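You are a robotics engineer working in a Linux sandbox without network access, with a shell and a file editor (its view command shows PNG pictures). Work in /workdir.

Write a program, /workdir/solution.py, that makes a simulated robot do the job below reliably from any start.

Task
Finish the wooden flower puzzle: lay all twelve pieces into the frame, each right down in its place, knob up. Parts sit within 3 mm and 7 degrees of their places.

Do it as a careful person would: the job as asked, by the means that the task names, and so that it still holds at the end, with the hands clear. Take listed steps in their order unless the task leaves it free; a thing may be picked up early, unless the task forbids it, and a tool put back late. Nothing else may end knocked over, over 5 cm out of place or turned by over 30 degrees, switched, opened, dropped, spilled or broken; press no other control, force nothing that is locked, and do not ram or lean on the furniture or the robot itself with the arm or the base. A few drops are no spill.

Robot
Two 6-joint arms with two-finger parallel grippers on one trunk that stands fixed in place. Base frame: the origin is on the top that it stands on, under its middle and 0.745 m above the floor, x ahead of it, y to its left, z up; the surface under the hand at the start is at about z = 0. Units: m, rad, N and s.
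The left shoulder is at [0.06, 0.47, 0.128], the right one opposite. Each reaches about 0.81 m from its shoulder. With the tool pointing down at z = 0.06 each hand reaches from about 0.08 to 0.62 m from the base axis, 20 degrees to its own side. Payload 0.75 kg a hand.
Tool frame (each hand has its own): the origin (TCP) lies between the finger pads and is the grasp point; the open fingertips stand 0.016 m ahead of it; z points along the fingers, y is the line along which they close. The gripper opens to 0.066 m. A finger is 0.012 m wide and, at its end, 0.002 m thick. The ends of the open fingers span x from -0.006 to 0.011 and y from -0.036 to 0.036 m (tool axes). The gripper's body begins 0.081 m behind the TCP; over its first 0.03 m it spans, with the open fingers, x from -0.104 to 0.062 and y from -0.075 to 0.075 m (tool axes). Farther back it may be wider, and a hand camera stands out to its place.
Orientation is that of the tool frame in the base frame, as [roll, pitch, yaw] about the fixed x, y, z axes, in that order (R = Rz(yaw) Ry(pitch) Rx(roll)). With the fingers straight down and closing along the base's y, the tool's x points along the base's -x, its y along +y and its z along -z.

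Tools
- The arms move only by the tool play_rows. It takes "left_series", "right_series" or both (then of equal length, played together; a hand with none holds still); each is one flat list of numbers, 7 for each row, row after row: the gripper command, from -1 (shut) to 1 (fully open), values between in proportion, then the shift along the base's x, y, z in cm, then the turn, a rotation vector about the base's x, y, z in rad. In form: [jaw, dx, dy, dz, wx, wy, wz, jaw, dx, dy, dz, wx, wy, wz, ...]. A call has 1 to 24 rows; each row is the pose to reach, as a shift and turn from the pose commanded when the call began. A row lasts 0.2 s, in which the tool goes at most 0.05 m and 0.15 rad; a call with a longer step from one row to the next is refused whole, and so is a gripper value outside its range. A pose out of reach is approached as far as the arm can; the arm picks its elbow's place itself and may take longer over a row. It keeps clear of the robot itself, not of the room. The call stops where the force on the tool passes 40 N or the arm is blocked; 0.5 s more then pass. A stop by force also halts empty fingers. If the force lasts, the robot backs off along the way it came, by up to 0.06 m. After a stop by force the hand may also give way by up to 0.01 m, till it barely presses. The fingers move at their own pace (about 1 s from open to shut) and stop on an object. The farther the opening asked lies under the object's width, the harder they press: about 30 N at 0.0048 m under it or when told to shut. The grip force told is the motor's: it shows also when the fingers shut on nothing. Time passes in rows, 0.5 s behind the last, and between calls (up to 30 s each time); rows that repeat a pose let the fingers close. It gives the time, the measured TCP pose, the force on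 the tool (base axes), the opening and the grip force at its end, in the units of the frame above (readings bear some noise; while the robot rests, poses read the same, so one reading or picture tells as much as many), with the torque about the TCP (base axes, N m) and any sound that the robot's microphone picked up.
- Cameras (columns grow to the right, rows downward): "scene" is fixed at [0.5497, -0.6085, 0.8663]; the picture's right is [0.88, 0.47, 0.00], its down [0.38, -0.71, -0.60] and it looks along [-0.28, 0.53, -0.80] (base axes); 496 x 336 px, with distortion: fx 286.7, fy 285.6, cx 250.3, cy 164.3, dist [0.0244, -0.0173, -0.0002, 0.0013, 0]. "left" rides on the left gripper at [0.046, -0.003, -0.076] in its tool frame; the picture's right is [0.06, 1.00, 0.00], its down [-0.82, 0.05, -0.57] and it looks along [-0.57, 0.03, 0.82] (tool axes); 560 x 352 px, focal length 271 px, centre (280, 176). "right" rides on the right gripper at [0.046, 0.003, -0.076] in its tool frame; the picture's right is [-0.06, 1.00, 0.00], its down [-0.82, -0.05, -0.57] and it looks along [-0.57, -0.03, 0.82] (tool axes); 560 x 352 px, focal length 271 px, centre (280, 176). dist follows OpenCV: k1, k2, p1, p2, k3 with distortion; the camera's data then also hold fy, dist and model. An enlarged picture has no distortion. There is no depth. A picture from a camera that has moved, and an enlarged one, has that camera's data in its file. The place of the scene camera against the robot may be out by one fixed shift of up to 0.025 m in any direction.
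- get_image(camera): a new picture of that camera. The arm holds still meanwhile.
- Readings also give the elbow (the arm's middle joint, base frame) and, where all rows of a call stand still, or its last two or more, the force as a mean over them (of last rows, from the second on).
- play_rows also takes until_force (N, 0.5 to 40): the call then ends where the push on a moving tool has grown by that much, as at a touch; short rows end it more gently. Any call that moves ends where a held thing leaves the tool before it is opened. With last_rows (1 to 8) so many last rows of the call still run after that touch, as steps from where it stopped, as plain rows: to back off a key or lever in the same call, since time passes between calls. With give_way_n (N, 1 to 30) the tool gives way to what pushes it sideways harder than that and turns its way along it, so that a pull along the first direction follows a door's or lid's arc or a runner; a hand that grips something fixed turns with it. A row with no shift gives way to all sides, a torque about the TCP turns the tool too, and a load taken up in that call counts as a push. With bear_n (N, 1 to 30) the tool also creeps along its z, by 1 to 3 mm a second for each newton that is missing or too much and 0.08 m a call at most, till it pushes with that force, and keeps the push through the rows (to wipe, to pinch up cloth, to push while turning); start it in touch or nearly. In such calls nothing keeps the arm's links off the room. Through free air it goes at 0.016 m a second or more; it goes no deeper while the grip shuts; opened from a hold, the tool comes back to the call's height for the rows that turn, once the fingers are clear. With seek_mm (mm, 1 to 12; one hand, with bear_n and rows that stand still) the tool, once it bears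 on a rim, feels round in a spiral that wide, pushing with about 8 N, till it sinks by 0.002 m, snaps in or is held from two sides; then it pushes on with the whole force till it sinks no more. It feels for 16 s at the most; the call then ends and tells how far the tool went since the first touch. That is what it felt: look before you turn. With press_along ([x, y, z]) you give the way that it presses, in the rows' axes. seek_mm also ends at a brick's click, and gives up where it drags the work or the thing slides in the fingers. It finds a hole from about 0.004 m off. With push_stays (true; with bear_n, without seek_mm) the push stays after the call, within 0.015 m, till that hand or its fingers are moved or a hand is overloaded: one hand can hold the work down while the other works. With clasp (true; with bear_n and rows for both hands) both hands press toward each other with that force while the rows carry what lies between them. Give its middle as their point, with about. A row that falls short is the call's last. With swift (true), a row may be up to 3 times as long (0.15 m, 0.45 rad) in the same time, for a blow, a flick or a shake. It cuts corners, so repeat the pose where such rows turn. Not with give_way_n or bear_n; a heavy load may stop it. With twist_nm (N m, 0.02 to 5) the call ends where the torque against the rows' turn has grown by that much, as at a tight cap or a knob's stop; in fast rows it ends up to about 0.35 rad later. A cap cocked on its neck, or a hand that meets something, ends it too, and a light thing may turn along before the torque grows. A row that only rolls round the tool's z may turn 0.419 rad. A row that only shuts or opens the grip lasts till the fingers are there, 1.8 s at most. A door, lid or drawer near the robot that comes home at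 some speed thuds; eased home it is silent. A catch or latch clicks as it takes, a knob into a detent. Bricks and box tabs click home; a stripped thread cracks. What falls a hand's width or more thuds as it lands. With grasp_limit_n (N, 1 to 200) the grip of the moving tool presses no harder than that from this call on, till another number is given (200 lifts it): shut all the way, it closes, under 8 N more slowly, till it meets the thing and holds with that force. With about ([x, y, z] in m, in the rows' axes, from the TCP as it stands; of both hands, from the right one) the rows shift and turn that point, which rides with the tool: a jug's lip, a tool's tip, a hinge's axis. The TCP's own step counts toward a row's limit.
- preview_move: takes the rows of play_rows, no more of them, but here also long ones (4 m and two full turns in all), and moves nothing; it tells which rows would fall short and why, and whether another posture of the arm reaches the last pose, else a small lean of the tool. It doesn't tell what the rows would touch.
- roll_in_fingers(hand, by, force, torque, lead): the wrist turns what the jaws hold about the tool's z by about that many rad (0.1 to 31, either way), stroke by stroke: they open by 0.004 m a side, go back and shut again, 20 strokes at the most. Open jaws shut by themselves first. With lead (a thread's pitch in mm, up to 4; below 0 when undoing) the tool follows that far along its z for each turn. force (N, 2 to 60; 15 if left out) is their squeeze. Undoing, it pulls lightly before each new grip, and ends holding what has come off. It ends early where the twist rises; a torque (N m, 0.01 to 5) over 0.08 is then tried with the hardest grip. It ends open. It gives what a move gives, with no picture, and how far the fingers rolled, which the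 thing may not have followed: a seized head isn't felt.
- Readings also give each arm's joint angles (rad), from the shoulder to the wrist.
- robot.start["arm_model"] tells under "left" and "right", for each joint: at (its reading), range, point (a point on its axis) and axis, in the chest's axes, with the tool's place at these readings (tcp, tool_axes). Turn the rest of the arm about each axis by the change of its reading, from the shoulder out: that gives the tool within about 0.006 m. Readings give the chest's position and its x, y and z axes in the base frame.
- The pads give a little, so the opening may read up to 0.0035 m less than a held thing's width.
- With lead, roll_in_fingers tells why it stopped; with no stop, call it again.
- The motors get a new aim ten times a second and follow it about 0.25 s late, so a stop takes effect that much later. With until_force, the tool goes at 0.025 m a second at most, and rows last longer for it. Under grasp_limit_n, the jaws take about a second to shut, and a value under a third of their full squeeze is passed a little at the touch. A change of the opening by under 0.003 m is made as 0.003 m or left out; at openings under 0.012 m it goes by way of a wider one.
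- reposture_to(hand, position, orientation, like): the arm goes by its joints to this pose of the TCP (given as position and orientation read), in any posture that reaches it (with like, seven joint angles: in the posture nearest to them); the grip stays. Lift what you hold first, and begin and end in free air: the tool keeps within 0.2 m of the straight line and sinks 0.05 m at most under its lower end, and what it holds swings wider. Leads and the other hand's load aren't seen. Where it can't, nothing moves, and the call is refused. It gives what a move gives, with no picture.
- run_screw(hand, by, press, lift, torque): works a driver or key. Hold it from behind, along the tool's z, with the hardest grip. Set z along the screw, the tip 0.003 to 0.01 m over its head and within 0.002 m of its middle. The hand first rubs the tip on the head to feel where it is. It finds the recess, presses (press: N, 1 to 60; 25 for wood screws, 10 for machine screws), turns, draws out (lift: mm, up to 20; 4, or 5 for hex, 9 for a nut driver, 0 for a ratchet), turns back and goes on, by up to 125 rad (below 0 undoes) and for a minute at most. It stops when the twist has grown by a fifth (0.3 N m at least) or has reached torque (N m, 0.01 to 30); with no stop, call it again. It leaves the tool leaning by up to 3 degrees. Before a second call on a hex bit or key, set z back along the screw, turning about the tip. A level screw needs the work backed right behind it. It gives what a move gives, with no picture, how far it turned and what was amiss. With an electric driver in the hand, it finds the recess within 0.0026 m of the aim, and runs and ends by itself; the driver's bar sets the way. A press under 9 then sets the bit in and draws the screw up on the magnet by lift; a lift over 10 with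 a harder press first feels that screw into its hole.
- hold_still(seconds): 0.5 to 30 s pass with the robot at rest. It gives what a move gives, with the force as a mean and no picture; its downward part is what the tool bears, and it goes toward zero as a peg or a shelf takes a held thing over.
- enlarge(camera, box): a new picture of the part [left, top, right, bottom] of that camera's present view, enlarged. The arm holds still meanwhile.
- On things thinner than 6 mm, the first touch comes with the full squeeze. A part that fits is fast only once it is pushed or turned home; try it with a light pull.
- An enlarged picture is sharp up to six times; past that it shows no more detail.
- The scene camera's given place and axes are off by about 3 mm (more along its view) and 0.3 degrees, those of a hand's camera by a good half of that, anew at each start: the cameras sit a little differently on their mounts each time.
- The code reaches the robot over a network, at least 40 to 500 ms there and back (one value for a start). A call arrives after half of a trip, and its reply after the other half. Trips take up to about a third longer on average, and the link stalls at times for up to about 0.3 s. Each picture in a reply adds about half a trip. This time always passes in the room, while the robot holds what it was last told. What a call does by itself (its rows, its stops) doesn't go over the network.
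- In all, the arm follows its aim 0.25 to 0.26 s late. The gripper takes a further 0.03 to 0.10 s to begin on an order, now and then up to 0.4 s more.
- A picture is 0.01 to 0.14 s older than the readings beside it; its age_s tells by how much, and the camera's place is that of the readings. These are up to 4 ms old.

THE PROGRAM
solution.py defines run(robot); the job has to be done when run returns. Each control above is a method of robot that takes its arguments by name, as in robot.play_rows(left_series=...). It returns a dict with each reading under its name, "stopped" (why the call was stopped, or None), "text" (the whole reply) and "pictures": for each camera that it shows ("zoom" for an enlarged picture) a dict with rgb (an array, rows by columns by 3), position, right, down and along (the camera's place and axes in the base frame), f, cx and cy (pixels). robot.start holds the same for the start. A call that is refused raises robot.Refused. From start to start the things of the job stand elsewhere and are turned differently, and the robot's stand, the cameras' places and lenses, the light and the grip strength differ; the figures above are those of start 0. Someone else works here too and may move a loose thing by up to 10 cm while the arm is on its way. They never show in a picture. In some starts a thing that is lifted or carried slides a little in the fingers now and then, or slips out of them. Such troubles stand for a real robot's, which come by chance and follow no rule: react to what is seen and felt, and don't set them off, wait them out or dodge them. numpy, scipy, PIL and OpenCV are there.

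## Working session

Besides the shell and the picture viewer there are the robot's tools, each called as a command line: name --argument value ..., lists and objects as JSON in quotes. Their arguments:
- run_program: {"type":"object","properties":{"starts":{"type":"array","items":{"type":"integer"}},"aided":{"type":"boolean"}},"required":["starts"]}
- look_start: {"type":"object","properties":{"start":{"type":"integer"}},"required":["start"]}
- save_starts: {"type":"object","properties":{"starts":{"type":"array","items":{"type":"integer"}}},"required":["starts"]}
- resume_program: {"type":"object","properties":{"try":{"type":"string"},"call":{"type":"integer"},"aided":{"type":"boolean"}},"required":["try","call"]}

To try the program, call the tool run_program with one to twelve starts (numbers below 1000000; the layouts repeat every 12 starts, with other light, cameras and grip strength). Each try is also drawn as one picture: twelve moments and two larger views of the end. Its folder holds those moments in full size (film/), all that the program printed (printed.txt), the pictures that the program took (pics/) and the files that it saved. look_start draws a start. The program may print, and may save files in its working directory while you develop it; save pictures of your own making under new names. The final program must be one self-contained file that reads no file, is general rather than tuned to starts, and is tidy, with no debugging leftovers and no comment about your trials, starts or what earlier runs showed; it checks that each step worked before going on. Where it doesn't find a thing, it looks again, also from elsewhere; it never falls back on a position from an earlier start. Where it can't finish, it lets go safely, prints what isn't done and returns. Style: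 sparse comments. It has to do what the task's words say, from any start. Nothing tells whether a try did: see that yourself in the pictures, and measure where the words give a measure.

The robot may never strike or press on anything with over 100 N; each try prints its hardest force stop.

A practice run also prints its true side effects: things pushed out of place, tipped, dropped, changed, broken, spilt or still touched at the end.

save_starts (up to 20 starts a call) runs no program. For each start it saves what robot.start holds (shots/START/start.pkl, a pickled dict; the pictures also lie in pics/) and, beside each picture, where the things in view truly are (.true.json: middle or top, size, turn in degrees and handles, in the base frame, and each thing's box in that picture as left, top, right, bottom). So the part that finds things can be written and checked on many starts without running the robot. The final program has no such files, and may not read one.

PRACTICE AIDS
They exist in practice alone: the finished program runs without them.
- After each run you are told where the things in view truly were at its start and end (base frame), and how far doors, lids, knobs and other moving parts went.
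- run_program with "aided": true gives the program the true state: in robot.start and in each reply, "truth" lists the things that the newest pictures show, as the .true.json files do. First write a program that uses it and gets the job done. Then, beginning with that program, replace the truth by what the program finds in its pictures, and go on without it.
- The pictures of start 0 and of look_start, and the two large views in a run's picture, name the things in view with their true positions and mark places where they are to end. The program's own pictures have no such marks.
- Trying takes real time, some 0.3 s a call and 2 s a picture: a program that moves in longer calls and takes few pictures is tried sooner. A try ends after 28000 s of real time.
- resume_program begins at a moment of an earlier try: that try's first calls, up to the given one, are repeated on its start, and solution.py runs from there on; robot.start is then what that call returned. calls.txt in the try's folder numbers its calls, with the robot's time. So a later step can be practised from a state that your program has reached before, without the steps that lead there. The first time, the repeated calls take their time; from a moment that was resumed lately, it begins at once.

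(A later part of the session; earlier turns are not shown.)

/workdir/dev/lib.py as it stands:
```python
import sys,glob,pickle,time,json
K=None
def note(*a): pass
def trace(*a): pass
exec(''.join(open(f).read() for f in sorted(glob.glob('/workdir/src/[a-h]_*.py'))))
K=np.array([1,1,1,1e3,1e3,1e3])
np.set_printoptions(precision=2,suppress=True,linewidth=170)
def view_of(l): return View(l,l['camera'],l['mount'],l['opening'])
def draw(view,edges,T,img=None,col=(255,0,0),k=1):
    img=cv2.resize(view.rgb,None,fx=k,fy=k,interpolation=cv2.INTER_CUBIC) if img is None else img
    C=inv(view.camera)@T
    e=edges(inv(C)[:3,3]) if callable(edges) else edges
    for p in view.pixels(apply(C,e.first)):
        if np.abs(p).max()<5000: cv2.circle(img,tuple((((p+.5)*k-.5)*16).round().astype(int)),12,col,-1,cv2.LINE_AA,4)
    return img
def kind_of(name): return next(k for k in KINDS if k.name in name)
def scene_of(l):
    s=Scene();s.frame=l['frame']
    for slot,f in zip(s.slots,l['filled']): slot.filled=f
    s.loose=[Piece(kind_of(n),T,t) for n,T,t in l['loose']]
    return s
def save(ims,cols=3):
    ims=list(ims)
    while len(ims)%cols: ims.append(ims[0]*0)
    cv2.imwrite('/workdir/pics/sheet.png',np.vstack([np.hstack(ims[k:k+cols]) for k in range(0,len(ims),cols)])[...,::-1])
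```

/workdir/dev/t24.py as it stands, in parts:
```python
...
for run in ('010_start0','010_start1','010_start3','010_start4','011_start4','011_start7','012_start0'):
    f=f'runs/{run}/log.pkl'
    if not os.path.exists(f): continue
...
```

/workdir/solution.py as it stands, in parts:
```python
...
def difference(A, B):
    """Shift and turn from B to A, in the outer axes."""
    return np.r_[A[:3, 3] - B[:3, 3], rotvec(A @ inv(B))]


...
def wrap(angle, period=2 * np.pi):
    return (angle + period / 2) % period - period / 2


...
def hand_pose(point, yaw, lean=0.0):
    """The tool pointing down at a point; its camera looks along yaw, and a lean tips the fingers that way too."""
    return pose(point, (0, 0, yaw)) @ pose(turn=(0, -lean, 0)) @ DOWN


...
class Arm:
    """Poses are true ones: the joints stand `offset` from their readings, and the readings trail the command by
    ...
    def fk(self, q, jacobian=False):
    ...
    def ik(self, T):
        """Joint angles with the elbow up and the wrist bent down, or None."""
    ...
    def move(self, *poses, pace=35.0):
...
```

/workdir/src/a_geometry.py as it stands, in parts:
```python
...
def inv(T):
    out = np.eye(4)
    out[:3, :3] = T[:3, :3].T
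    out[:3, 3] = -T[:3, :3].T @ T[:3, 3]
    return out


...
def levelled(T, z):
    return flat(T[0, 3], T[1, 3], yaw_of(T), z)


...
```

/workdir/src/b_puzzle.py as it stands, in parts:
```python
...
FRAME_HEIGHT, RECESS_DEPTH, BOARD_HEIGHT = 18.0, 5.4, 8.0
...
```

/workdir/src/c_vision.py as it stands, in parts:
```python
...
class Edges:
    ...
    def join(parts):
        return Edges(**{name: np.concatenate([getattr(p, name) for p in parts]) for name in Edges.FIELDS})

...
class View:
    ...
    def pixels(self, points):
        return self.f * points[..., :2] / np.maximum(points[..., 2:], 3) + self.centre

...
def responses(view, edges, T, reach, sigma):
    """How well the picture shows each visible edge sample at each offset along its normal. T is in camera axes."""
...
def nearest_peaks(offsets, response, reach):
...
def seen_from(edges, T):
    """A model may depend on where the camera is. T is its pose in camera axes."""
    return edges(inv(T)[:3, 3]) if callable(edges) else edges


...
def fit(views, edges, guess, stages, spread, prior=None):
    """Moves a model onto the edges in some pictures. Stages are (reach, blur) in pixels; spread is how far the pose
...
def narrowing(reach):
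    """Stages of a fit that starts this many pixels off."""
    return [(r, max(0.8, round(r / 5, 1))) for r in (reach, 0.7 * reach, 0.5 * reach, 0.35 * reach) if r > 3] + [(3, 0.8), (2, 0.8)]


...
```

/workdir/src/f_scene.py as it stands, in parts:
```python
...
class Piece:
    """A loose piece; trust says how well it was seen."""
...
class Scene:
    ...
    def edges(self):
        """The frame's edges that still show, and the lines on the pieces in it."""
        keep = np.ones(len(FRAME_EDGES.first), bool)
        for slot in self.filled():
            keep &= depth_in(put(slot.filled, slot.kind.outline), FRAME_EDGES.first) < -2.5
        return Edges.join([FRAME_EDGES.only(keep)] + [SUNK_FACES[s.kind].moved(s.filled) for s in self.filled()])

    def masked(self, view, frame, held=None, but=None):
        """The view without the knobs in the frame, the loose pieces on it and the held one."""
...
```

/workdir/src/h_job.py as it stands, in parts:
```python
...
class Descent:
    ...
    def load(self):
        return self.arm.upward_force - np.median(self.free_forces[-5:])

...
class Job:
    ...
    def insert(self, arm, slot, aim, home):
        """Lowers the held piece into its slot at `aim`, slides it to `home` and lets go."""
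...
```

```bash
cd /workdir && grep -E '=====|check|SETB|inspect|search|sighted|aim' runs/017_start1/notes.txt | cut -c1-130 | head -230
```

```text
[1 8s] search 0.84 618
[6 30s] sighted right 6 0.5 [346.5  -5.1  18. ] [  0.1   0.2   2.8  28.    9.4 -49.2]
[7 38s] search 0.56 697
[12 68s] sighted left 6 0.49 [353.3  -9.   18. ] [ 22.    0.6   1.6 -42.4 -21.8  -3.1]
[13 77s] search 0.84 614
[13 77s] sighted right 7 0.55 [353.1  -9.2  18. ] [-13.5   0.1   1.9  27.8  10.5 -46.2]
[27 121s] inspect large leaf 0.65 139 [  0.5  -0.1  -0.5 -17.   13.2  -0.5]
[27 121s] ===== large leaf 0 left 0.0 50.0 [240.   0.]
[29 134s] aim [0. 0. 0. 0. 0. 0.] 0.5
[34 173s] check! large leaf False 0.73 0.41 262 [  0.4  -0.1  -0.2 -20.9   6.    2.7]
[36 183s] inspect large leaf 0.43 122 [ -1.8   0.3   3.   -9.5 -11.4   7.8]
[36 183s] ===== large leaf 0 right 0.0 50.0 [225.   0.]
[38 196s] aim [0. 0. 0. 0. 0. 0.] 0.5
[46 273s] check! large leaf True 0.67 0.58 230 [ 0.5 -0.3 -0.1 -3.5  5.7  6.7]
[48 278s] inspect long leaf 0.74 119 [-1.3 -0.1  0.2  0.5 40.6 -8.6]
[48 278s] ===== long leaf 1 right 0.56 50.0 [60.  20.6]
[50 293s] aim [0. 0. 0. 0. 0. 0.] 0.5
[55 330s] check! long leaf True 0.86 0.6 229 [  0.1  -0.9   0.1 -24.8  12.8   0. ]
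[57 335s] inspect broad leaf 0.57 116 [-0.1 -0.8 -0.6  6.7 13.3 -0.1]
[57 335s] ===== broad leaf 2 right 0.22 50.0 [270.  -13.8]
[59 358s] aim [0. 0. 0. 0. 0. 0.] 0.5
[64 419s] check! broad leaf True 1.0 0.6 219 [-0.2 -0.2 -0.1 -8.5 12.5  1.2]
[66 428s] inspect small leaf 0.57 93 [ 2.9 -2.2 -5.2 44.4 31.  14.6]
[66 428s] ===== small leaf 3 left 0.06 50.0 [210.   -6.9]
[68 442s] aim [0. 0. 0. 0. 0. 0.] 0.5
[73 478s] check! small leaf False 1.0 0.36 172 [ -0.   -0.2  -0.6  57.  -41.9  -9.9]
[75 487s] inspect small leaf 0.37 91 [ -0.8  -1.1   4.7 -15.7 -16.9  15.7]
[77 491s] inspect broad leaf 0.3 112 [  -3.2    4.6  -23.4  -24.2 -465.8  -46.8]
[79 496s] inspect small leaf 0.36 92 [ -1.   -0.1   3.  -23.6 -18.6   4.4]
[80 500s] SETBACK the small leaf is not where it was
[82 504s] inspect small leaf 0.38 88 [  -0.1   -0.2   -2.6 -111.7   14.7   -2.2]
[84 508s] inspect small leaf 0.33 91 [  0.7  -0.5  -5.6 -51.6  12.1  22.4]
[86 513s] inspect small leaf 0.36 92 [ -0.5   0.9  -7.2 -58.8   0.6   4.3]
[87 516s] SETBACK the small leaf is not where it was
[89 521s] inspect small leaf 0.37 91 [ -0.    0.2  -5.6 -46.4  30.6  12.7]
[91 524s] inspect small leaf 0.34 90 [  1.2  -0.8  -2.4 -27.6  24.8 -10.4]
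[93 529s] inspect small leaf 0.35 92 [ -0.1   1.2  -7.1 -52.   31.    3.5]
[94 533s] SETBACK the small leaf is not where it was
[96 541s] inspect stalk 0.7 115 [  0.    0.9   0.1 -16.2 -17.8  -1.5]
[96 541s] ===== stalk 4 left 0.0 50.0 [90.  0.]
[98 552s] aim [0. 0. 0. 0. 0. 0.] 0.5
[103 588s] check large leaf True 0.91 0.44 275 [  0.3   0.1   0.  -12.9  -2.4  -2.5]
[103 588s] check long leaf True 0.8 0.53 238 [-0.3 -0.4  0.1 11.7 10.7 -4.5]
[103 588s] check! stalk True 0.63 0.51 172 [-0.2 -0.2 -0.9 -8.2  3.3 -2.8]
[105 597s] inspect petal 0.66 91 [ 2.9 -0.2 -5.7  1.7 73.2  1.9]
[105 597s] ===== petal 7 left 0.65 50.0 [240.   20.6]
[107 617s] aim [-2.   0.   0.   0.   0.   1.1] 1.1
[112 662s] check! petal False 1.0 0.35 166 [  0.2  -0.1  -0.6  13.5  11.5 -26.1]
[114 675s] inspect petal 0.75 89 [-0.5  0.8  0.2 -3.8 -2.2  4.8]
[114 675s] ===== petal 7 right 0.0 50.0 [225.   0.]
[116 692s] aim [-2.   0.   0.   0.   0.   1.1] 1.1
[121 739s] check! petal True 1.0 0.59 180 [-0.9  0.8  0.2 -4.7 -9.5  4. ]
[123 750s] inspect petal 0.75 89 [-0.1 -0.3  0.9 -7.  -8.2  0.8]
[123 750s] ===== petal 7 right 0.11 50.0 [285.   0.]
[125 763s] aim [-2.   0.   0.   0.   0.   1.1] 1.1
[130 796s] check! petal True 1.0 0.62 180 [ 0.1 -0.2 -0.1 -1.7  3.2  0.6]
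[132 806s] inspect petal 0.67 90 [  0.6   1.5  -4.7 -20.6  -0.5  -8.4]
[132 806s] ===== petal 8 left 0.3 50.0 [ 30.  -13.8]
[134 820s] aim [-0.4 -0.   0.   0.   0.   0.5] 0.6
[139 864s] check petal True 1.0 0.45 167 [  0.1  -0.1  -0.4 -34.6  29.8  -9.1]
[139 864s] check! petal False 1.0 0.34 167 [  0.   -0.2  -0.6  19.2  17.6 -12.2]
[141 876s] inspect petal 0.74 91 [ 1.3 -1.3 -0.1 -3.4 -2.7 -4.3]
[141 876s] ===== petal 8 right 0.0 50.0 [0. 0.]
[143 892s] aim [-0.3  0.   0.   0.   0.  -3.6] 0.58
[148 934s] check petal True 0.74 0.53 154 [-0.  -0.3  0.3 13.1 26.6 -5.5]
[148 934s] check! petal True 1.0 0.53 178 [  0.2  -0.    0.6   7.8  12.1 -12.4]
[150 942s] inspect petal 0.75 89 [-0.6 -2.2 -5.4 33.3 10.4 12.6]
[150 942s] ===== petal 6 right 0.0 50.0 [15.  0.]
[152 953s] aim [ 0.1 -0.1  0.   0.   0.  -0.7] 0.4
[157 989s] check! petal True 1.0 0.65 178 [ 0.3 -0.  -0.1 -1.5 11.5  6.7]
[157 989s] check petal True 0.72 0.54 155 [-0.2 -0.3  0.6  5.2 30.3 -0.1]
[157 989s] check petal True 0.92 0.58 168 [ 0.3 -0.2  0.1 11.8 22.   0.1]
[159 995s] inspect petal 0.71 90 [  0.4   0.2  -2.8 -14.4  16.9   1.9]
[159 995s] ===== petal 5 right 0.0 50.0 [0. 0.]
[161 1007s] aim [-0.3  0.   0.   0.   0.  -1.2] 0.59
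[166 1047s] check! petal True 1.0 0.52 181 [ 0.1 -0.4  0.1 -3.9 13.9  5.4]
[166 1047s] check petal False 0.66 0.59 102 [ -0.1  -0.1  -0.7  50.3 -56.6   3.9]
[168 1053s] inspect petal 0.67 91 [  0.8   1.7  -6.6 -18.4  10.8  -5.4]
[168 1053s] ===== petal 9 right 0.0 50.0 [0. 0.]
[170 1065s] aim [-0.5  0.   0.   0.   0.  -0.1] 0.65
[175 1106s] check petal True 1.0 0.59 174 [  0.1  -0.1   0.9 -25.   19.8   3.9]
[175 1106s] check petal False 0.72 0.54 117 [  0.1   0.1  -0.6 -55.3  -3.1 -27.2]
[175 1106s] check! petal True 1.0 0.57 182 [ 0.2  0.2 -0.2  1.1  3.5 -7.6]
[176 1111s] inspect petal 0.07 90 [   5.3  -17.    -0.1 -398.7 -218.9  495.8]
[177 1114s] inspect petal 0.05 91 [    9.2   -18.4     0.4  -322.5   275.7 -1537.2]
[178 1118s] inspect petal 0.09 91 [    6.3   -15.9     0.1  -288.8    94.1 -1504.3]
[179 1121s] SETBACK the petal is not where it was
[195 1166s] inspect petal 0.49 91 [-2.1 -2.5 -9.9 57.1  7.7  0.4]
[195 1166s] ===== petal 10 left 1.97 0.0 [255.  -20.6]
[201 1232s] inspect petal 0.73 91 [-0.1 -0.7 -0.2  0.2  6.8  2.1]
[201 1232s] ===== petal 10 right 0.0 50.0 [75.  0.]
[203 1243s] aim [0. 0. 0. 0. 0. 0.] 0.49
[208 1285s] check petal True 0.65 0.49 149 [-0.   0.  -0.1 16.9  1.4 18.6]
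[208 1285s] check petal True 0.72 0.51 144 [  0.2  -0.1  -0.3 -21.    9.2  -6.1]
[208 1285s] check petal True 0.74 0.47 162 [  0.    0.2  -0.6 -20.5  -5.2 -19.2]
[208 1285s] check! petal True 1.0 0.48 182 [ 0.1 -0.   0.3 -5.2 25.6 -4.1]
[210 1289s] inspect middle 0.58 107 [-0.2  0.1 -2.2 -8.1 -4.7  1.2]
[210 1289s] ===== middle 11 right 0.0 50.0 [0. 0.]
[212 1304s] aim [-0.1  0.1  0.   0.   0.  -2.6] 0.55
[217 1338s] check petal True 0.72 0.55 153 [ 0.1 -0.1  0.7 -3.  22.4  4.6]
[217 1338s] check petal True 0.62 0.56 140 [-0.   0.4  0.1 -6.   5.5  1.5]
[217 1338s] check petal True 0.71 0.52 112 [ -0.1  -0.1   0.5 -11.3   7.4  -9.6]
[217 1338s] check petal False 0.71 0.47 161 [  0.    0.1  -0.6 -45.5 -40.1 -15.4]
[217 1338s] check! middle False 1.0 0.39 204 [  0.7  -1.1   1.5 -25.2  31.   -5.4]
[219 1342s] inspect middle 0.37 103 [  -2.2   -3.2    8.7  -43.3   92.6 2088.2]
[221 1345s] inspect middle 0.34 103 [  -0.8   -1.7    3.7   80.7   89.  2100.1]
[223 1350s] inspect middle 0.37 103 [  -2.5   -1.8    4.8   80.4 -154.9 2100.2]
[224 1354s] SETBACK the middle is not where it was
[226 1358s] inspect middle 0.35 103 [  -0.9   -1.   -11.4 -153.2   24.8   -5.4]
[228 1361s] inspect middle 0.34 104 [   0.3    0.4  -16.3 -105.4   96.     8. ]
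[230 1366s] inspect middle 0.37 104 [ -1.1   0.9 -15.4  81.6  17.2  10.6]
[231 1370s] SETBACK the middle is not where it was
[247 1416s] inspect middle 0.24 101 [   26.9    24.6   -11.3   108.9    23.9 -1035.4]
[249 1419s] inspect middle 0.2 96 [  -7.    23.2    2.5    2.5  -43.6 -795.1]
[251 1424s] inspect middle 0.62 104 [  4.5  -4.7 -15.   24.2  57.   -1.4]
[251 1424s] ===== middle 11 right 0.1 50.0 [120.   0.]
[253 1444s] aim [ 0.1 -0.   0.   0.   0.  -0.9] 0.53
[258 1482s] check petal True 0.66 0.57 154 [ 0.  -0.1  0.5 -9.7 12.4 -0.5]
[258 1482s] check! middle False 0.76 0.35 183 [    0.4    -0.9     1.7   -35.8     5.  -1050.8]
[260 1485s] inspect middle 0.36 104 [  -1.5   -1.9    5.2   26.    44.1 3138.7]
[262 1488s] inspect middle 0.32 107 [  0.   -1.8   4.9  96.6 222.6   5.6]
[264 1493s] inspect middle 0.37 104 [   -1.5    -0.7     3.2    54.9   178.2 -3130.1]
[265 1497s] SETBACK the middle is not where it was
```

```bash
cd /workdir && cat > dev/v1.py <<'E'
import sys;sys.path.insert(0,'dev')
from lib import *
_,frame,LOG=pickle.load(open(sys.argv[1]+'/log.pkl','rb'))
ims=[]
k=float(sys.argv[4]) if len(sys.argv)>4 else 1
for i in map(int,sys.argv[2].split(',')):
    l=LOG[i];im=cv2.resize(l['rgb'],None,fx=k,fy=k,interpolation=cv2.INTER_CUBIC);cv2.putText(im,f"{i} {l['tag']} {l['side']}",(5,20),0,.6,(0,0,255),2);ims.append(im)
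save(ims,int(sys.argv[3]) if len(sys.argv)>3 else 3)
E
python dev/v1.py runs/017_start1 32,33,71,72,74,215,216,218,256 3
```

```text
(no output)
```

View /workdir/pics/sheet.png

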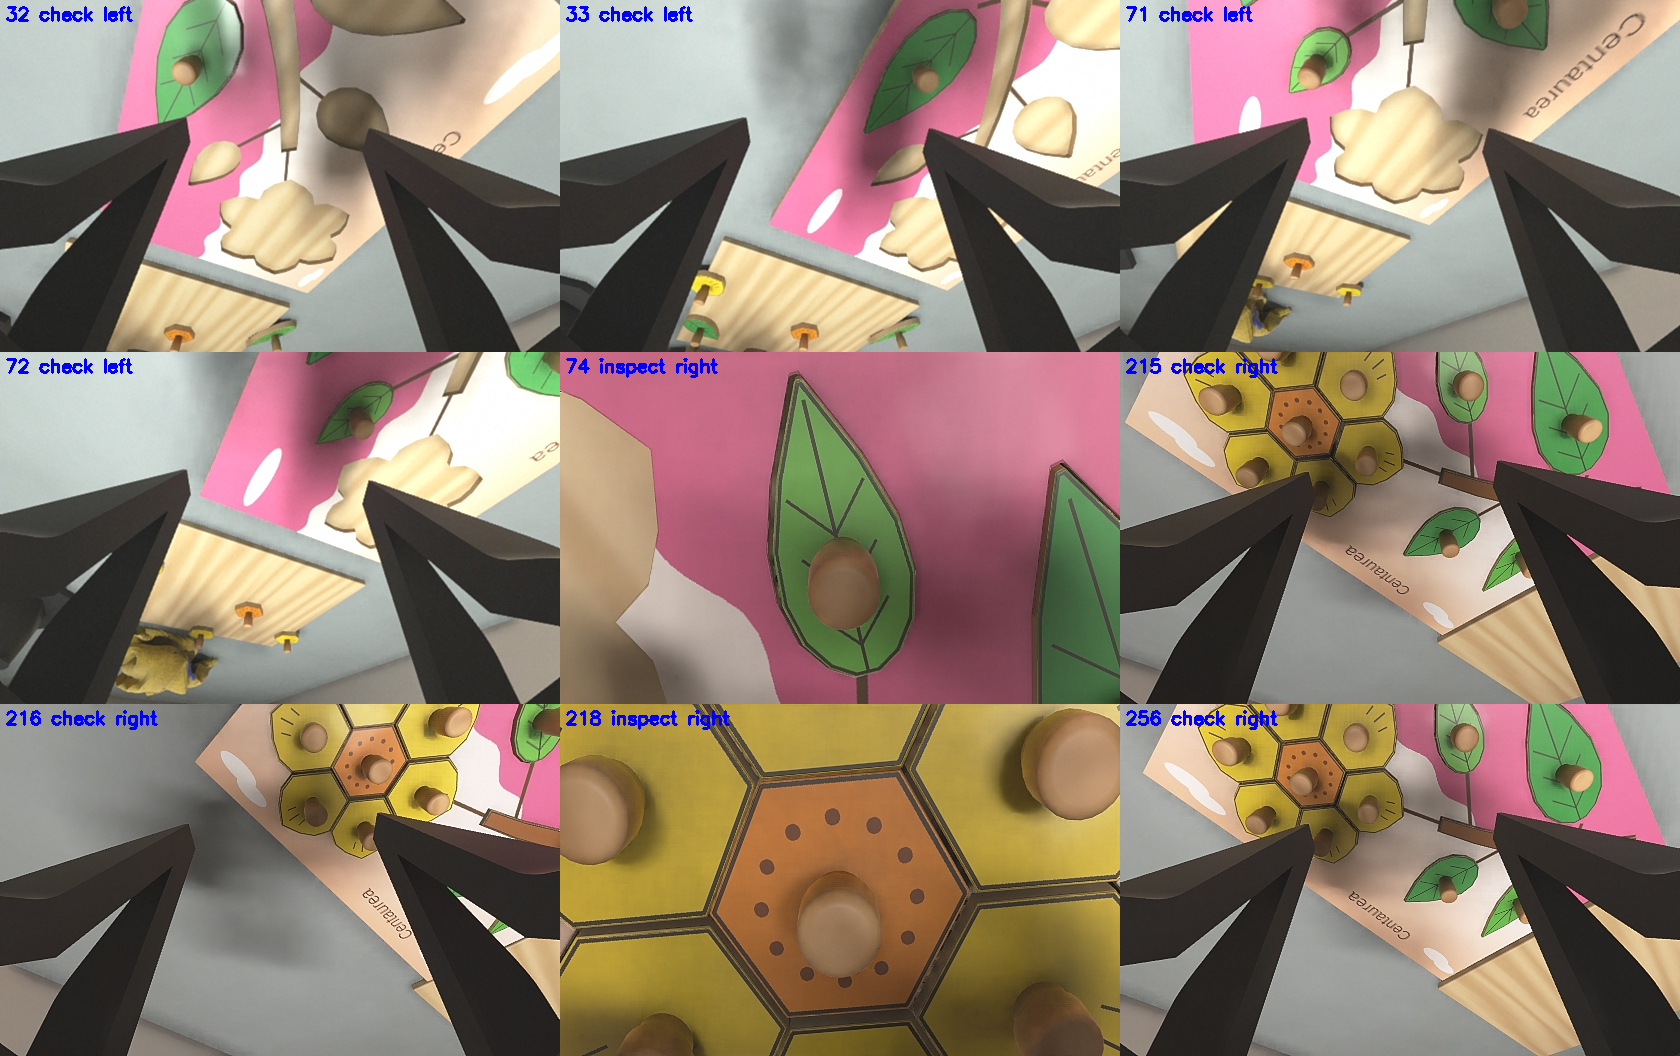

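```bash
cd /workdir && ls -l --time-style=full-iso runs/017_start0 runs/017_start1 solution.py | cut -c30-; ls -l --time-style=full-iso runs/017_start0/pics | sed -n '2,3p;$p'; ls runs/017_start0/pics | wc -l; tail -3 runs/017_start0/calls.txt | cut -c1-200; df -h /workdir | tail -1; du -sh runs/017_start0; nproc; free -g
```

```text
3 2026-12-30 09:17:11.009579492 +0000 solution.py



31791 1970-01-01 00:00:00.000000000 +0000 calls.txt
 4096 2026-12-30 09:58:18.381468685 +0000 film
32499 1970-01-01 00:00:00.000000000 +0000 film.png
89656 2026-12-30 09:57:47.109470089 +0000 log.pkl
37599 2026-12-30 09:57:41.897470323 +0000 notes.txt
24576 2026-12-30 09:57:41.414668937 +0000 pics
  413 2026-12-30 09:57:46.697470108 +0000 printed.txt
76123 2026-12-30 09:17:40.353049233 +0000 solution.py



30954 1970-01-01 00:00:00.000000000 +0000 calls.txt
 4096 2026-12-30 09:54:31.229478886 +0000 film
92916 1970-01-01 00:00:00.000000000 +0000 film.png
89276 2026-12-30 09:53:50.533480714 +0000 log.pkl
34723 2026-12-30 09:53:47.045480870 +0000 notes.txt
24576 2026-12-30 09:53:46.338335177 +0000 pics
  397 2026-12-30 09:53:49.821480746 +0000 printed.txt
76123 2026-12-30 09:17:40.317604555 +0000 solution.py
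-rw-r--r-- 1 agent agent    196 1970-01-01 00:00:00.000000000 +0000 000_left.json
-rw-r--r-- 1 agent agent 240659 1970-01-01 00:00:00.000000000 +0000 000_left.png
-rw-r--r-- 1 agent agent 288819 1970-01-01 00:00:00.000000000 +0000 995_zoom.png
672
1416 1659.8 s play_rows
1417 1659.9 s get_image
1418 1664.6 s play_rows
/dev/vda        252G  2.9G   79G   4% /
279M	runs/017_start0
2
               total        used        free      shared  buff/cache   available
Mem:               3           0           3           0           0           3
Swap:              0           0           0
```

```bash
cd /workdir && python dev/v1.py runs/017_start0 150,151,153,156,157,226,228,230,246 3
```

```text
(no output)
```

View /workdir/pics/sheet.png

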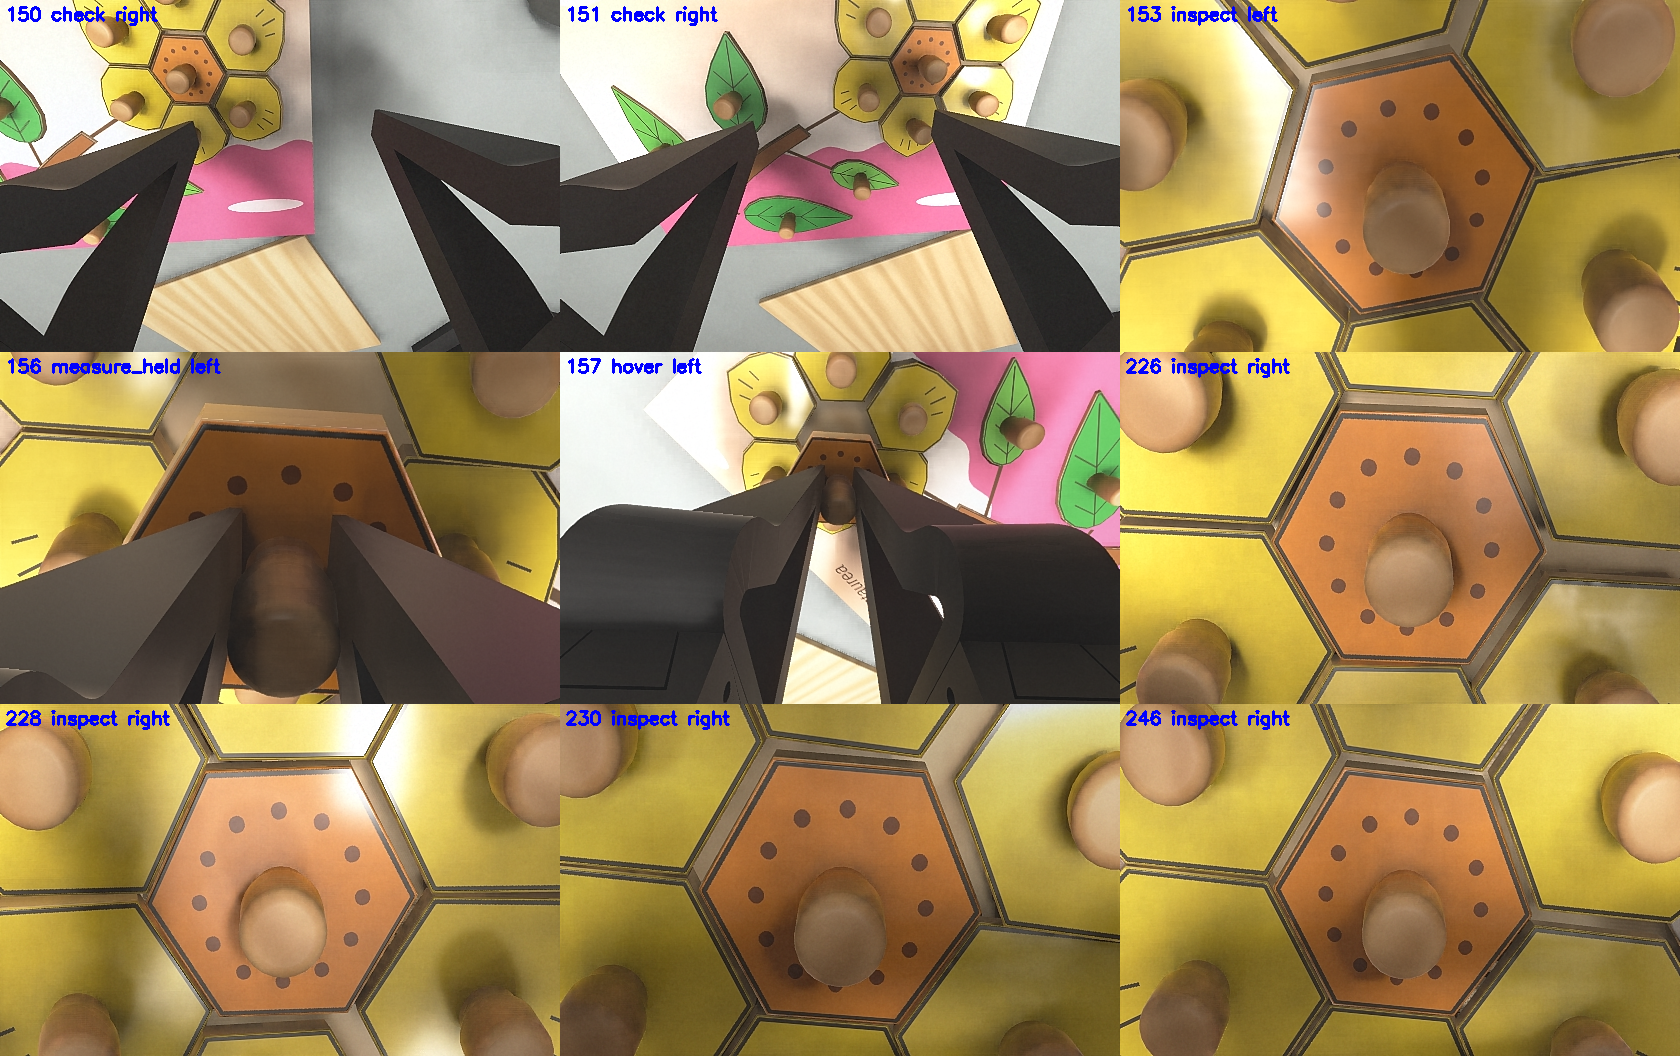

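```bash
cd /workdir && grep -h 'STOP' runs/017_start0/notes.txt | cut -c330-520; cat > dev/ds.py <<'E'
import re,sys
for d in sys.argv[1:]:
    print(d)
    for line in open(d+'/notes.txt'):
        if '=====' in line: print(line.split('=====')[0],line.split('=====')[1].strip()[:30])
        if ' descent ' in line:
            st=re.findall(r'([a-z])\((\S+) (\S+) z(\S+) y(\S+) F(\S+)\)',line)
            if not st or st[0][0]!='a': continue
            low=[s for s in st if float(s[3])<7.5]
            tags=''.join(s[0] for s in low)
            first=next((s for s in st if float(s[3])<6.5),st[-1])
            k=tags.find('s'); c=low[k-1] if k>0 else st[-1]
            print('     at6',first[1],first[2],'| contact',c[1],c[2],'z',c[3],'| end',st[-1][1],st[-1][2],'z',st[-1][3],'F',max(int(s[5]) for s in st),tags.count('s'),'sw',line.split('|')[1].strip())
E
python dev/ds.py runs/017_start0 runs/017_start1
```

```text
left hand out of reach, approached as far as the arm can: row 4 (row 4: the arm would 
0.411] left hand out of reach, approached as far as the arm can: row 1 (row 1: the arm
1] left hand out of reach, approached as far as the arm can: row 1 (row 1: the arm wou
runs/017_start0
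[27 121s]  large leaf 0 left 0.0 50.0 [22
     at6 -0.2 -0.2 | contact 0.3 0.2 z 1.8 | end -1.5 0.2 z 1.0 F 9 14 sw tilt [-0.2 -0.7]
[36 182s]  long leaf 1 right 0.0 50.0 [0.
     at6 1.5 0.1 | contact 1.1 1.3 z 1.5 | end 1.1 1.3 z 1.5 F 5 0 sw tilt [16.1  8.1]
[47 240s]  broad leaf 2 right 0.04 50.0 [
     at6 -0.4 0.2 | contact -0.6 0.0 z 5.6 | end 0.8 -0.0 z 3.3 F 12 15 sw tilt [1.5 6.4]
[56 296s]  small leaf 3 left 0.0 50.0 [0.
     at6 0.5 0.2 | contact 1.3 -0.3 z 1.9 | end 1.3 -0.4 z 1.3 F 8 7 sw tilt [-39.9 -19.9]
[65 356s]  stalk 4 left 0.08 50.0 [90.   
     at6 0.2 0.3 | contact 0.3 -0.3 z -0.0 | end 0.3 -0.3 z -0.0 F 6 0 sw tilt [-4.4  3.4]
[74 411s]  petal 10 left 0.15 50.0 [ 60. 
[77 428s]  petal 9 left 0.15 50.0 [240.  
[79 448s]  petal 8 left 0.15 50.0 [240.  
[81 468s]  petal 5 left 0.17 50.0 [ 45.  
     at6 0.1 -0.1 | contact 0.1 -0.1 z 0.8 | end 0.1 -0.1 z 0.8 F 7 0 sw tilt [-3.3  9.3]
[90 522s]  petal 6 left 0.06 50.0 [30.   
     at6 1.8 -0.5 | contact 0.2 -0.2 z 1.2 | end 0.2 -0.2 z 1.2 F 6 0 sw tilt [-6.5  3.1]
[99 585s]  petal 7 left 0.06 50.0 [315.  
     at6 0.5 -0.1 | contact 0.6 -0.1 z 4.8 | end -0.4 -0.6 z 1.0 F 7 1 sw tilt [-3.   1.1]
[112 663s]  petal 8 right 0.0 50.0 [15.  0
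     at6 -0.9 -0.8 | contact -0.6 0.1 z 0.5 | end -0.6 0.1 z 0.5 F 6 0 sw tilt [ 0.1 -1.1]
[121 723s]  petal 9 right 0.0 50.0 [0. 0.]
     at6 -1.2 0.4 | contact -0.4 -0.1 z 0.7 | end -0.4 -0.1 z 0.7 F 5 0 sw tilt [3.3 7.3]
[130 776s]  petal 10 right 0.0 50.0 [0. 0.
     at6 -1.1 -0.4 | contact -0.4 -0.0 z 5.3 | end -1.3 1.2 z 2.7 F 10 15 sw tilt [21.  -2.5]
[139 846s]  middle 11 right 0.0 50.0 [0. 0
     at6 -0.5 0.0 | contact -0.7 0.0 z 6.5 | end -0.0 0.1 z 6.2 F 11 28 sw tilt [ 0.5 -4. ]
     at6 -0.5 0.1 | contact -0.3 0.2 z 6.2 | end -1.8 0.4 z 4.8 F 13 18 sw tilt [-2.2  0.8]
     at6 -1.2 0.1 | contact 2.0 -0.6 z 7.4 | end -0.7 1.2 z 1.8 F 8 19 sw tilt [-4.4  4.2]
[154 978s]  middle 11 left 0.3 50.0 [300. 
     at6 0.0 -0.0 | contact 0.9 -0.5 z 3.4 | end 0.9 -0.5 z 3.4 F 9 0 sw tilt [-14.7  -5.4]
[179 1088s]  petal 7 right 0.06 50.0 [ 0.  
     at6 0.3 0.6 | contact 0.8 0.7 z 1.2 | end 0.8 0.7 z 1.2 F 5 0 sw tilt [8.  4.8]
[190 1150s]  middle 11 left 0.48 50.0 [300.
     at6 0.4 0.9 | contact -0.3 -0.7 z 0.7 | end -0.3 -0.7 z 0.7 F 6 0 sw tilt [-3.3  1.5]
[218 1274s]  petal 5 right 0.12 50.0 [270. 
     at6 0.6 0.0 | contact 1.3 0.0 z 5.9 | end -3.0 0.8 z 3.2 F 7 11 sw tilt [11.3 -8.7]
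[231 1334s]  middle 11 right 0.32 50.0 [120
[234 1349s]  petal 10 right 0.17 50.0 [315.
     at6 -0.9 -0.1 | contact -0.9 0.1 z 5.6 | end -1.7 0.1 z 1.1 F 11 26 sw tilt [14.5 -3.4]
[247 1426s]  middle 11 right 0.29 50.0 [60.
runs/017_start1
[27 121s]  large leaf 0 left 0.0 50.0 [24
     at6 -0.6 0.2 | contact 1.1 -0.6 z 1.5 | end 1.1 -0.6 z 1.5 F 6 0 sw tilt [-12.2 -15.1]
[36 183s]  large leaf 0 right 0.0 50.0 [2
     at6 0.3 1.6 | contact 0.3 1.6 z 6.3 | end 0.5 2.1 z 4.6 F 12 16 sw tilt [ 6.2 14.8]
     at6 0.2 0.1 | contact -0.0 1.8 z 3.7 | end 0.1 1.2 z 0.9 F 12 17 sw tilt [10.1 -7.1]
[48 278s]  long leaf 1 right 0.56 50.0 [6
     at6 1.4 -0.3 | contact 1.6 -0.2 z 4.8 | end -0.1 0.7 z -0.2 F 7 3 sw tilt [23.5 -4.9]
[57 335s]  broad leaf 2 right 0.22 50.0 [
     at6 1.2 0.1 | contact 0.8 0.5 z 2.2 | end 0.6 -0.1 z 1.4 F 11 28 sw tilt [18.1 -6.6]
[66 428s]  small leaf 3 left 0.06 50.0 [2
     at6 0.1 -1.4 | contact 0.5 -0.1 z 1.0 | end 0.5 -0.1 z 1.0 F 4 0 sw tilt [ -9.9 -13.7]
[96 541s]  stalk 4 left 0.0 50.0 [90.  0.
     at6 -0.7 0.1 | contact -0.3 -0.1 z 0.0 | end -0.3 -0.1 z 0.0 F 5 0 sw tilt [-11.5  -4.6]
[105 597s]  petal 7 left 0.65 50.0 [240.  
     at6 0.0 -0.2 | contact 1.5 0.2 z 1.0 | end 1.5 0.2 z 1.0 F 6 0 sw tilt [-17.2   9.6]
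[114 675s]  petal 7 right 0.0 50.0 [225.  
     at6 -0.7 -0.3 | contact 0.6 0.1 z 2.1 | end -1.8 0.5 z 1.1 F 7 13 sw tilt [  6.3 -19. ]
[123 750s]  petal 7 right 0.11 50.0 [285. 
     at6 0.6 0.1 | contact 1.7 -0.1 z 0.8 | end 1.7 -0.1 z 0.8 F 8 0 sw tilt [10.8 -3.6]
[132 806s]  petal 8 left 0.3 50.0 [ 30.  -
     at6 0.5 -0.9 | contact 1.3 -0.1 z 1.0 | end 1.3 -0.1 z 1.0 F 4 0 sw tilt [-17.4   0.6]
[141 876s]  petal 8 right 0.0 50.0 [0. 0.]
     at6 -3.1 0.4 | contact 0.8 0.3 z 4.6 | end 0.2 0.5 z 0.8 F 7 1 sw tilt [7.5 2. ]
[150 942s]  petal 6 right 0.0 50.0 [15.  0
     at6 0.8 0.7 | contact 0.8 0.7 z 5.5 | end -0.0 -0.4 z 1.6 F 6 1 sw tilt [-1.1 -7.6]
[159 995s]  petal 5 right 0.0 50.0 [0. 0.]
     at6 -0.4 0.2 | contact 0.6 0.1 z 0.9 | end 0.6 0.1 z 0.9 F 5 0 sw tilt [ 8.2 -6.8]
[168 1053s]  petal 9 right 0.0 50.0 [0. 0.]
     at6 -0.0 -0.6 | contact 0.5 0.2 z 0.3 | end 0.5 0.2 z 0.3 F 6 0 sw tilt [ 9.  10.4]
[195 1166s]  petal 10 left 1.97 0.0 [255.  
     at6 -0.2 -0.7 | contact -0.3 0.2 z -0.1 | end -0.3 0.2 z -0.1 F 7 0 sw tilt [-2.  -6.7]
[201 1232s]  petal 10 right 0.0 50.0 [75.  
     at6 -0.5 1.2 | contact 0.7 -0.3 z 0.3 | end 0.7 -0.3 z 0.3 F 8 0 sw tilt [ 4.1 -3.4]
[210 1289s]  middle 11 right 0.0 50.0 [0. 0
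     at6 -0.0 -0.3 | contact 0.4 0.3 z 1.0 | end 0.4 0.3 z 1.0 F 8 0 sw tilt [  3.5 -14.3]
[251 1424s]  middle 11 right 0.1 50.0 [120.
     at6 -0.0 -0.1 | contact 0.4 -0.2 z 1.5 | end 0.4 -0.2 z 1.5 F 6 0 sw tilt [ 7.9 -6. ]
```

```bash
cd /workdir && cat >> dev/lib.py <<'E'
def agree_draw(view,edges,T,k=2,img=None,sigma=0.8,reach=2):
    img=cv2.resize(view.rgb,None,fx=k,fy=k,interpolation=cv2.INTER_CUBIC) if img is None else img
    C=inv(view.camera)@T;m=seen_from(edges,C)
    r=responses(view,m,C,reach,sigma)
    if r is None: return img
    seen,X,across,offsets,resp=r
    off,q=nearest_peaks(offsets,resp,reach)
    a=q*np.exp(-(off/sigma)**2)
    for p,aa,qq in zip(view.pixels(X),a,q):
        col=(0,255,0) if aa>0.45 else (0,0,255) if qq>0.45 else (255,0,0)
        cv2.circle(img,tuple((((p+.5)*k-.5)*16).round().astype(int)),24,col,-1,cv2.LINE_AA,4)
    return img
E
cat > dev/v2.py <<'E'
import sys;sys.path.insert(0,'dev')
from lib import *
_,frame,LOG=pickle.load(open(sys.argv[1]+'/log.pkl','rb'))
ims=[]
for i in map(int,sys.argv[2].split(',')):
    l=LOG[i];v=view_of(l);s=scene_of(l)
    held=Piece(kind_of(l['load']),l['tool']@l['held'],1) if l['load'] else None
    stages=narrowing(3 * v.f / (v.camera[2, 3] - FRAME_HEIGHT))
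    m=s.masked(v,s.frame,held);e=s.edges()
    f=fit([m],e,s.frame,stages,(3,3,2,.006,.006,.01),levelled(s.frame,18))
    print(i,f.score,f.count)
    ims.append(agree_draw(m,e,f.T,1.5))
save(ims,2)
E
python dev/v2.py runs/017_start0 150,157,158,103
```

```text
150 0.4174797475966027 546
157 0.34925923015464966 444
158 0.37662912764731327 523
103 0.3209555957222144 186
```

View /workdir/pics/sheet.png

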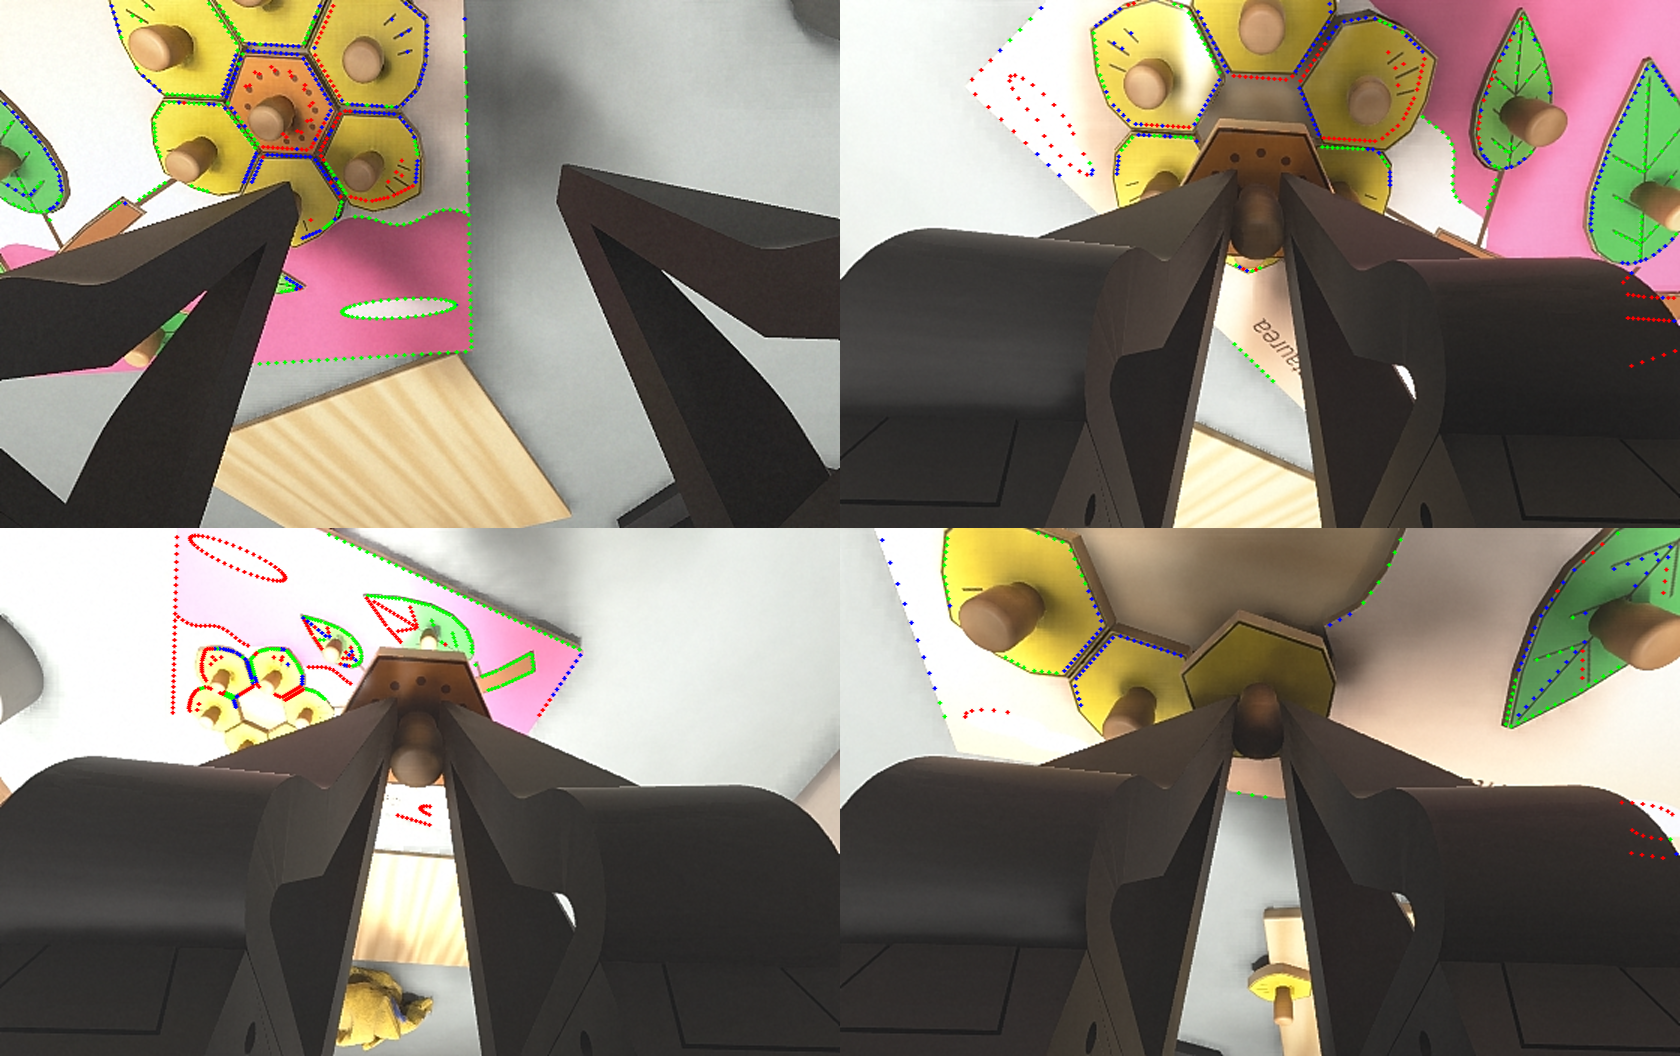

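```bash
cd /workdir && cat > dev/exp_prev.py <<'E'

import pickle
def run(robot):
    rng=np.random.default_rng(0);out=[]
    for side in ('left','right'):
        arm=Arm(robot,side)
        arm.move(hand_pose((280,arm.sign*380,150),0))
        n=0
        while n<260:
            if n<170:
                r,a=rng.uniform(110,260),rng.uniform(-1.9,0.9)*arm.sign
                p=(60+r*np.cos(a),arm.sign*470+r*np.sin(a),rng.choice([20,35,60,95]))
            else:
                p=(rng.uniform(60,260),arm.sign*rng.uniform(-100,260),rng.choice([20,35,60,95]))
            T=hand_pose(p,rng.uniform(-3.14,3.14),rng.choice([0,.12,-.12,.24,-.24,.36,-.36]))
            q=arm.ik(T)
            if q is None: continue
            q[5]=wrap(q[5])
            if not (np.all((q>arm.limits[:,0]+.02)&(q<arm.limits[:,1]-.02)) and q[2]>.4 and abs(q[3])<1.3 and q[4]>.3): continue
            n+=1
            rows=[];start=arm.fk(arm.command)
            for k in (0.25,.5,.75,1):
                s=difference(arm.fk(arm.command+(q-arm.command)*k),start);rows+=[0.1,*(s[:3]/10),*s[3:]]
            try: t=robot.preview_move(**{side+'_series':[float(v) for v in rows]})['text']
            except robot.Refused as e: t='REFUSED '+str(e)
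            out.append((side,T,q,t))
        arm.move(hand_pose((280,arm.sign*400,220),0))
    pickle.dump(out,open('prev.pkl','wb'))
E
cat src/[a-h]_*.py dev/exp_prev.py > solution.py
```

```text
(no output)
```

run_program --starts '[0]' --aided true

```text
start 0: the program ran to its end; ended at 48 s after 524 calls; force stops 0; side effects: none; picture: runs/018_start0/film.png
truly, at the start (base frame, m): puzzle frame middle [0.308, -0.021, 0.009], turned 162.0 degrees; yellow petal piece middle [0.463, 0.173, 0.022], turned 125.0 degrees; yellow petal piece middle [0.344, 0.272, 0.022], turned 84.0 degrees; yellow petal piece middle [0.192, 0.367, 0.019], turned -60.0 degrees; yellow petal piece middle [0.465, -0.424, 0.022], turned 158.0 degrees; yellow petal piece middle [0.354, -0.411, 0.022], turned 24.0 degrees; yellow petal piece middle [0.232, -0.272, 0.022], turned 174.0 degrees; orange middle piece middle [0.353, -0.3, 0.022], turned -80.0 degrees; large leaf piece middle [0.327, 0.386, 0.022], turned 124.0 degrees; long leaf piece middle [0.458, -0.295, 0.022], turned 151.0 degrees; broad leaf piece middle [0.202, -0.416, 0.018], turned -175.0 degrees; small leaf piece middle [0.253, 0.257, 0.022], turned -54.0 degrees; brown stalk piece middle [0.415, 0.319, 0.022], turned -80.0 degrees; puzzle pieces board middle [0.35, -0.333, 0.004], turned -92.0 degrees; puzzle parts board middle [0.333, 0.275, 0.004], turned -85.0 degrees
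truly, at the end (base frame, m): puzzle frame middle [0.308, -0.021, 0.009], turned 162.0 degrees; yellow petal piece middle [0.463, 0.173, 0.022], turned 125.0 degrees; yellow petal piece middle [0.344, 0.272, 0.022], turned 84.0 degrees; yellow petal piece middle [0.192, 0.367, 0.019], turned -60.0 degrees; yellow petal piece middle [0.465, -0.424, 0.022], turned 158.0 degrees; yellow petal piece middle [0.354, -0.411, 0.022], turned 24.0 degrees; yellow petal piece middle [0.232, -0.272, 0.022], turned 174.0 degrees; orange middle piece middle [0.353, -0.3, 0.022], turned -80.0 degrees; large leaf piece middle [0.327, 0.386, 0.022], turned 124.0 degrees; long leaf piece middle [0.458, -0.295, 0.022], turned 151.0 degrees; broad leaf piece middle [0.202, -0.416, 0.018], turned -175.0 degrees; small leaf piece middle [0.253, 0.257, 0.022], turned -54.0 degrees; brown stalk piece middle [0.415, 0.319, 0.022], turned -80.0 degrees; puzzle pieces board middle [0.35, -0.333, 0.004], turned -92.0 degrees; puzzle parts board middle [0.333, 0.275, 0.004], turned -85.0 degrees; yellow t-shirt middle [0.305, -0.586, 0.028], its own corners (two of the hem, then the upper outer ends) [[0.242, -0.568, 0.002], [0.271, -0.655, 0.002], [0.301, -0.682, 0.001], [0.261, -0.504, 0.001]], the middle of its top edge [0.405, -0.607, 0.002], 20% lying open
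```

```bash
cd /workdir && cat > dev/p1.py <<'E'
import sys;sys.path.insert(0,'dev')
from lib import *
import re,collections
out=pickle.load(open('runs/018_start0/prev.pkl','rb'))
c=collections.Counter(re.sub(r'[-\d.]+','#',t)[:260] for *_,t in out)
for k,v in c.most_common(8): print(v,k.replace('\n',' '))
bad=[(s,T,q,t) for s,T,q,t in out if 'row' in t and 'short' in t and 'row 4' in t]
print(len(bad))
E
python dev/p1.py
```

```text
351 every row is in reach
34 right hand would fall short: row # (row #: joint # at its end (# is at the shoulder); short by # m and # rad; another posture of the arm reaches the last pose)
28 left hand would fall short: row # (row #: joint # at its end (# is at the shoulder); short by # m and # rad; another posture of the arm reaches the last pose)
20 right hand would fall short: row # (row #: the arm would meet the robot's body; short by # m and # rad; no clear posture reaches the last pose from here)
20 right hand would fall short: row # (row #: the arm would meet the robot's body; short by # m and # rad; no clear posture reaches the last pose from here; it does with the tool turned by [#, #, #] rad about the base axes)
18 left hand would fall short: row # (row #: the arm would meet the robot's body; short by # m and # rad; no clear posture reaches the last pose from here; it does with the tool turned by [#, #, #] rad about the base axes)
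12 left hand would fall short: row # (row #: the arm would meet the robot's body; short by # m and # rad; no clear posture reaches the last pose from here)
10 left hand would fall short: row #, # (row #: the arm would meet the robot's body; short by # m and # rad; no clear posture reaches the last pose from here)
138
```

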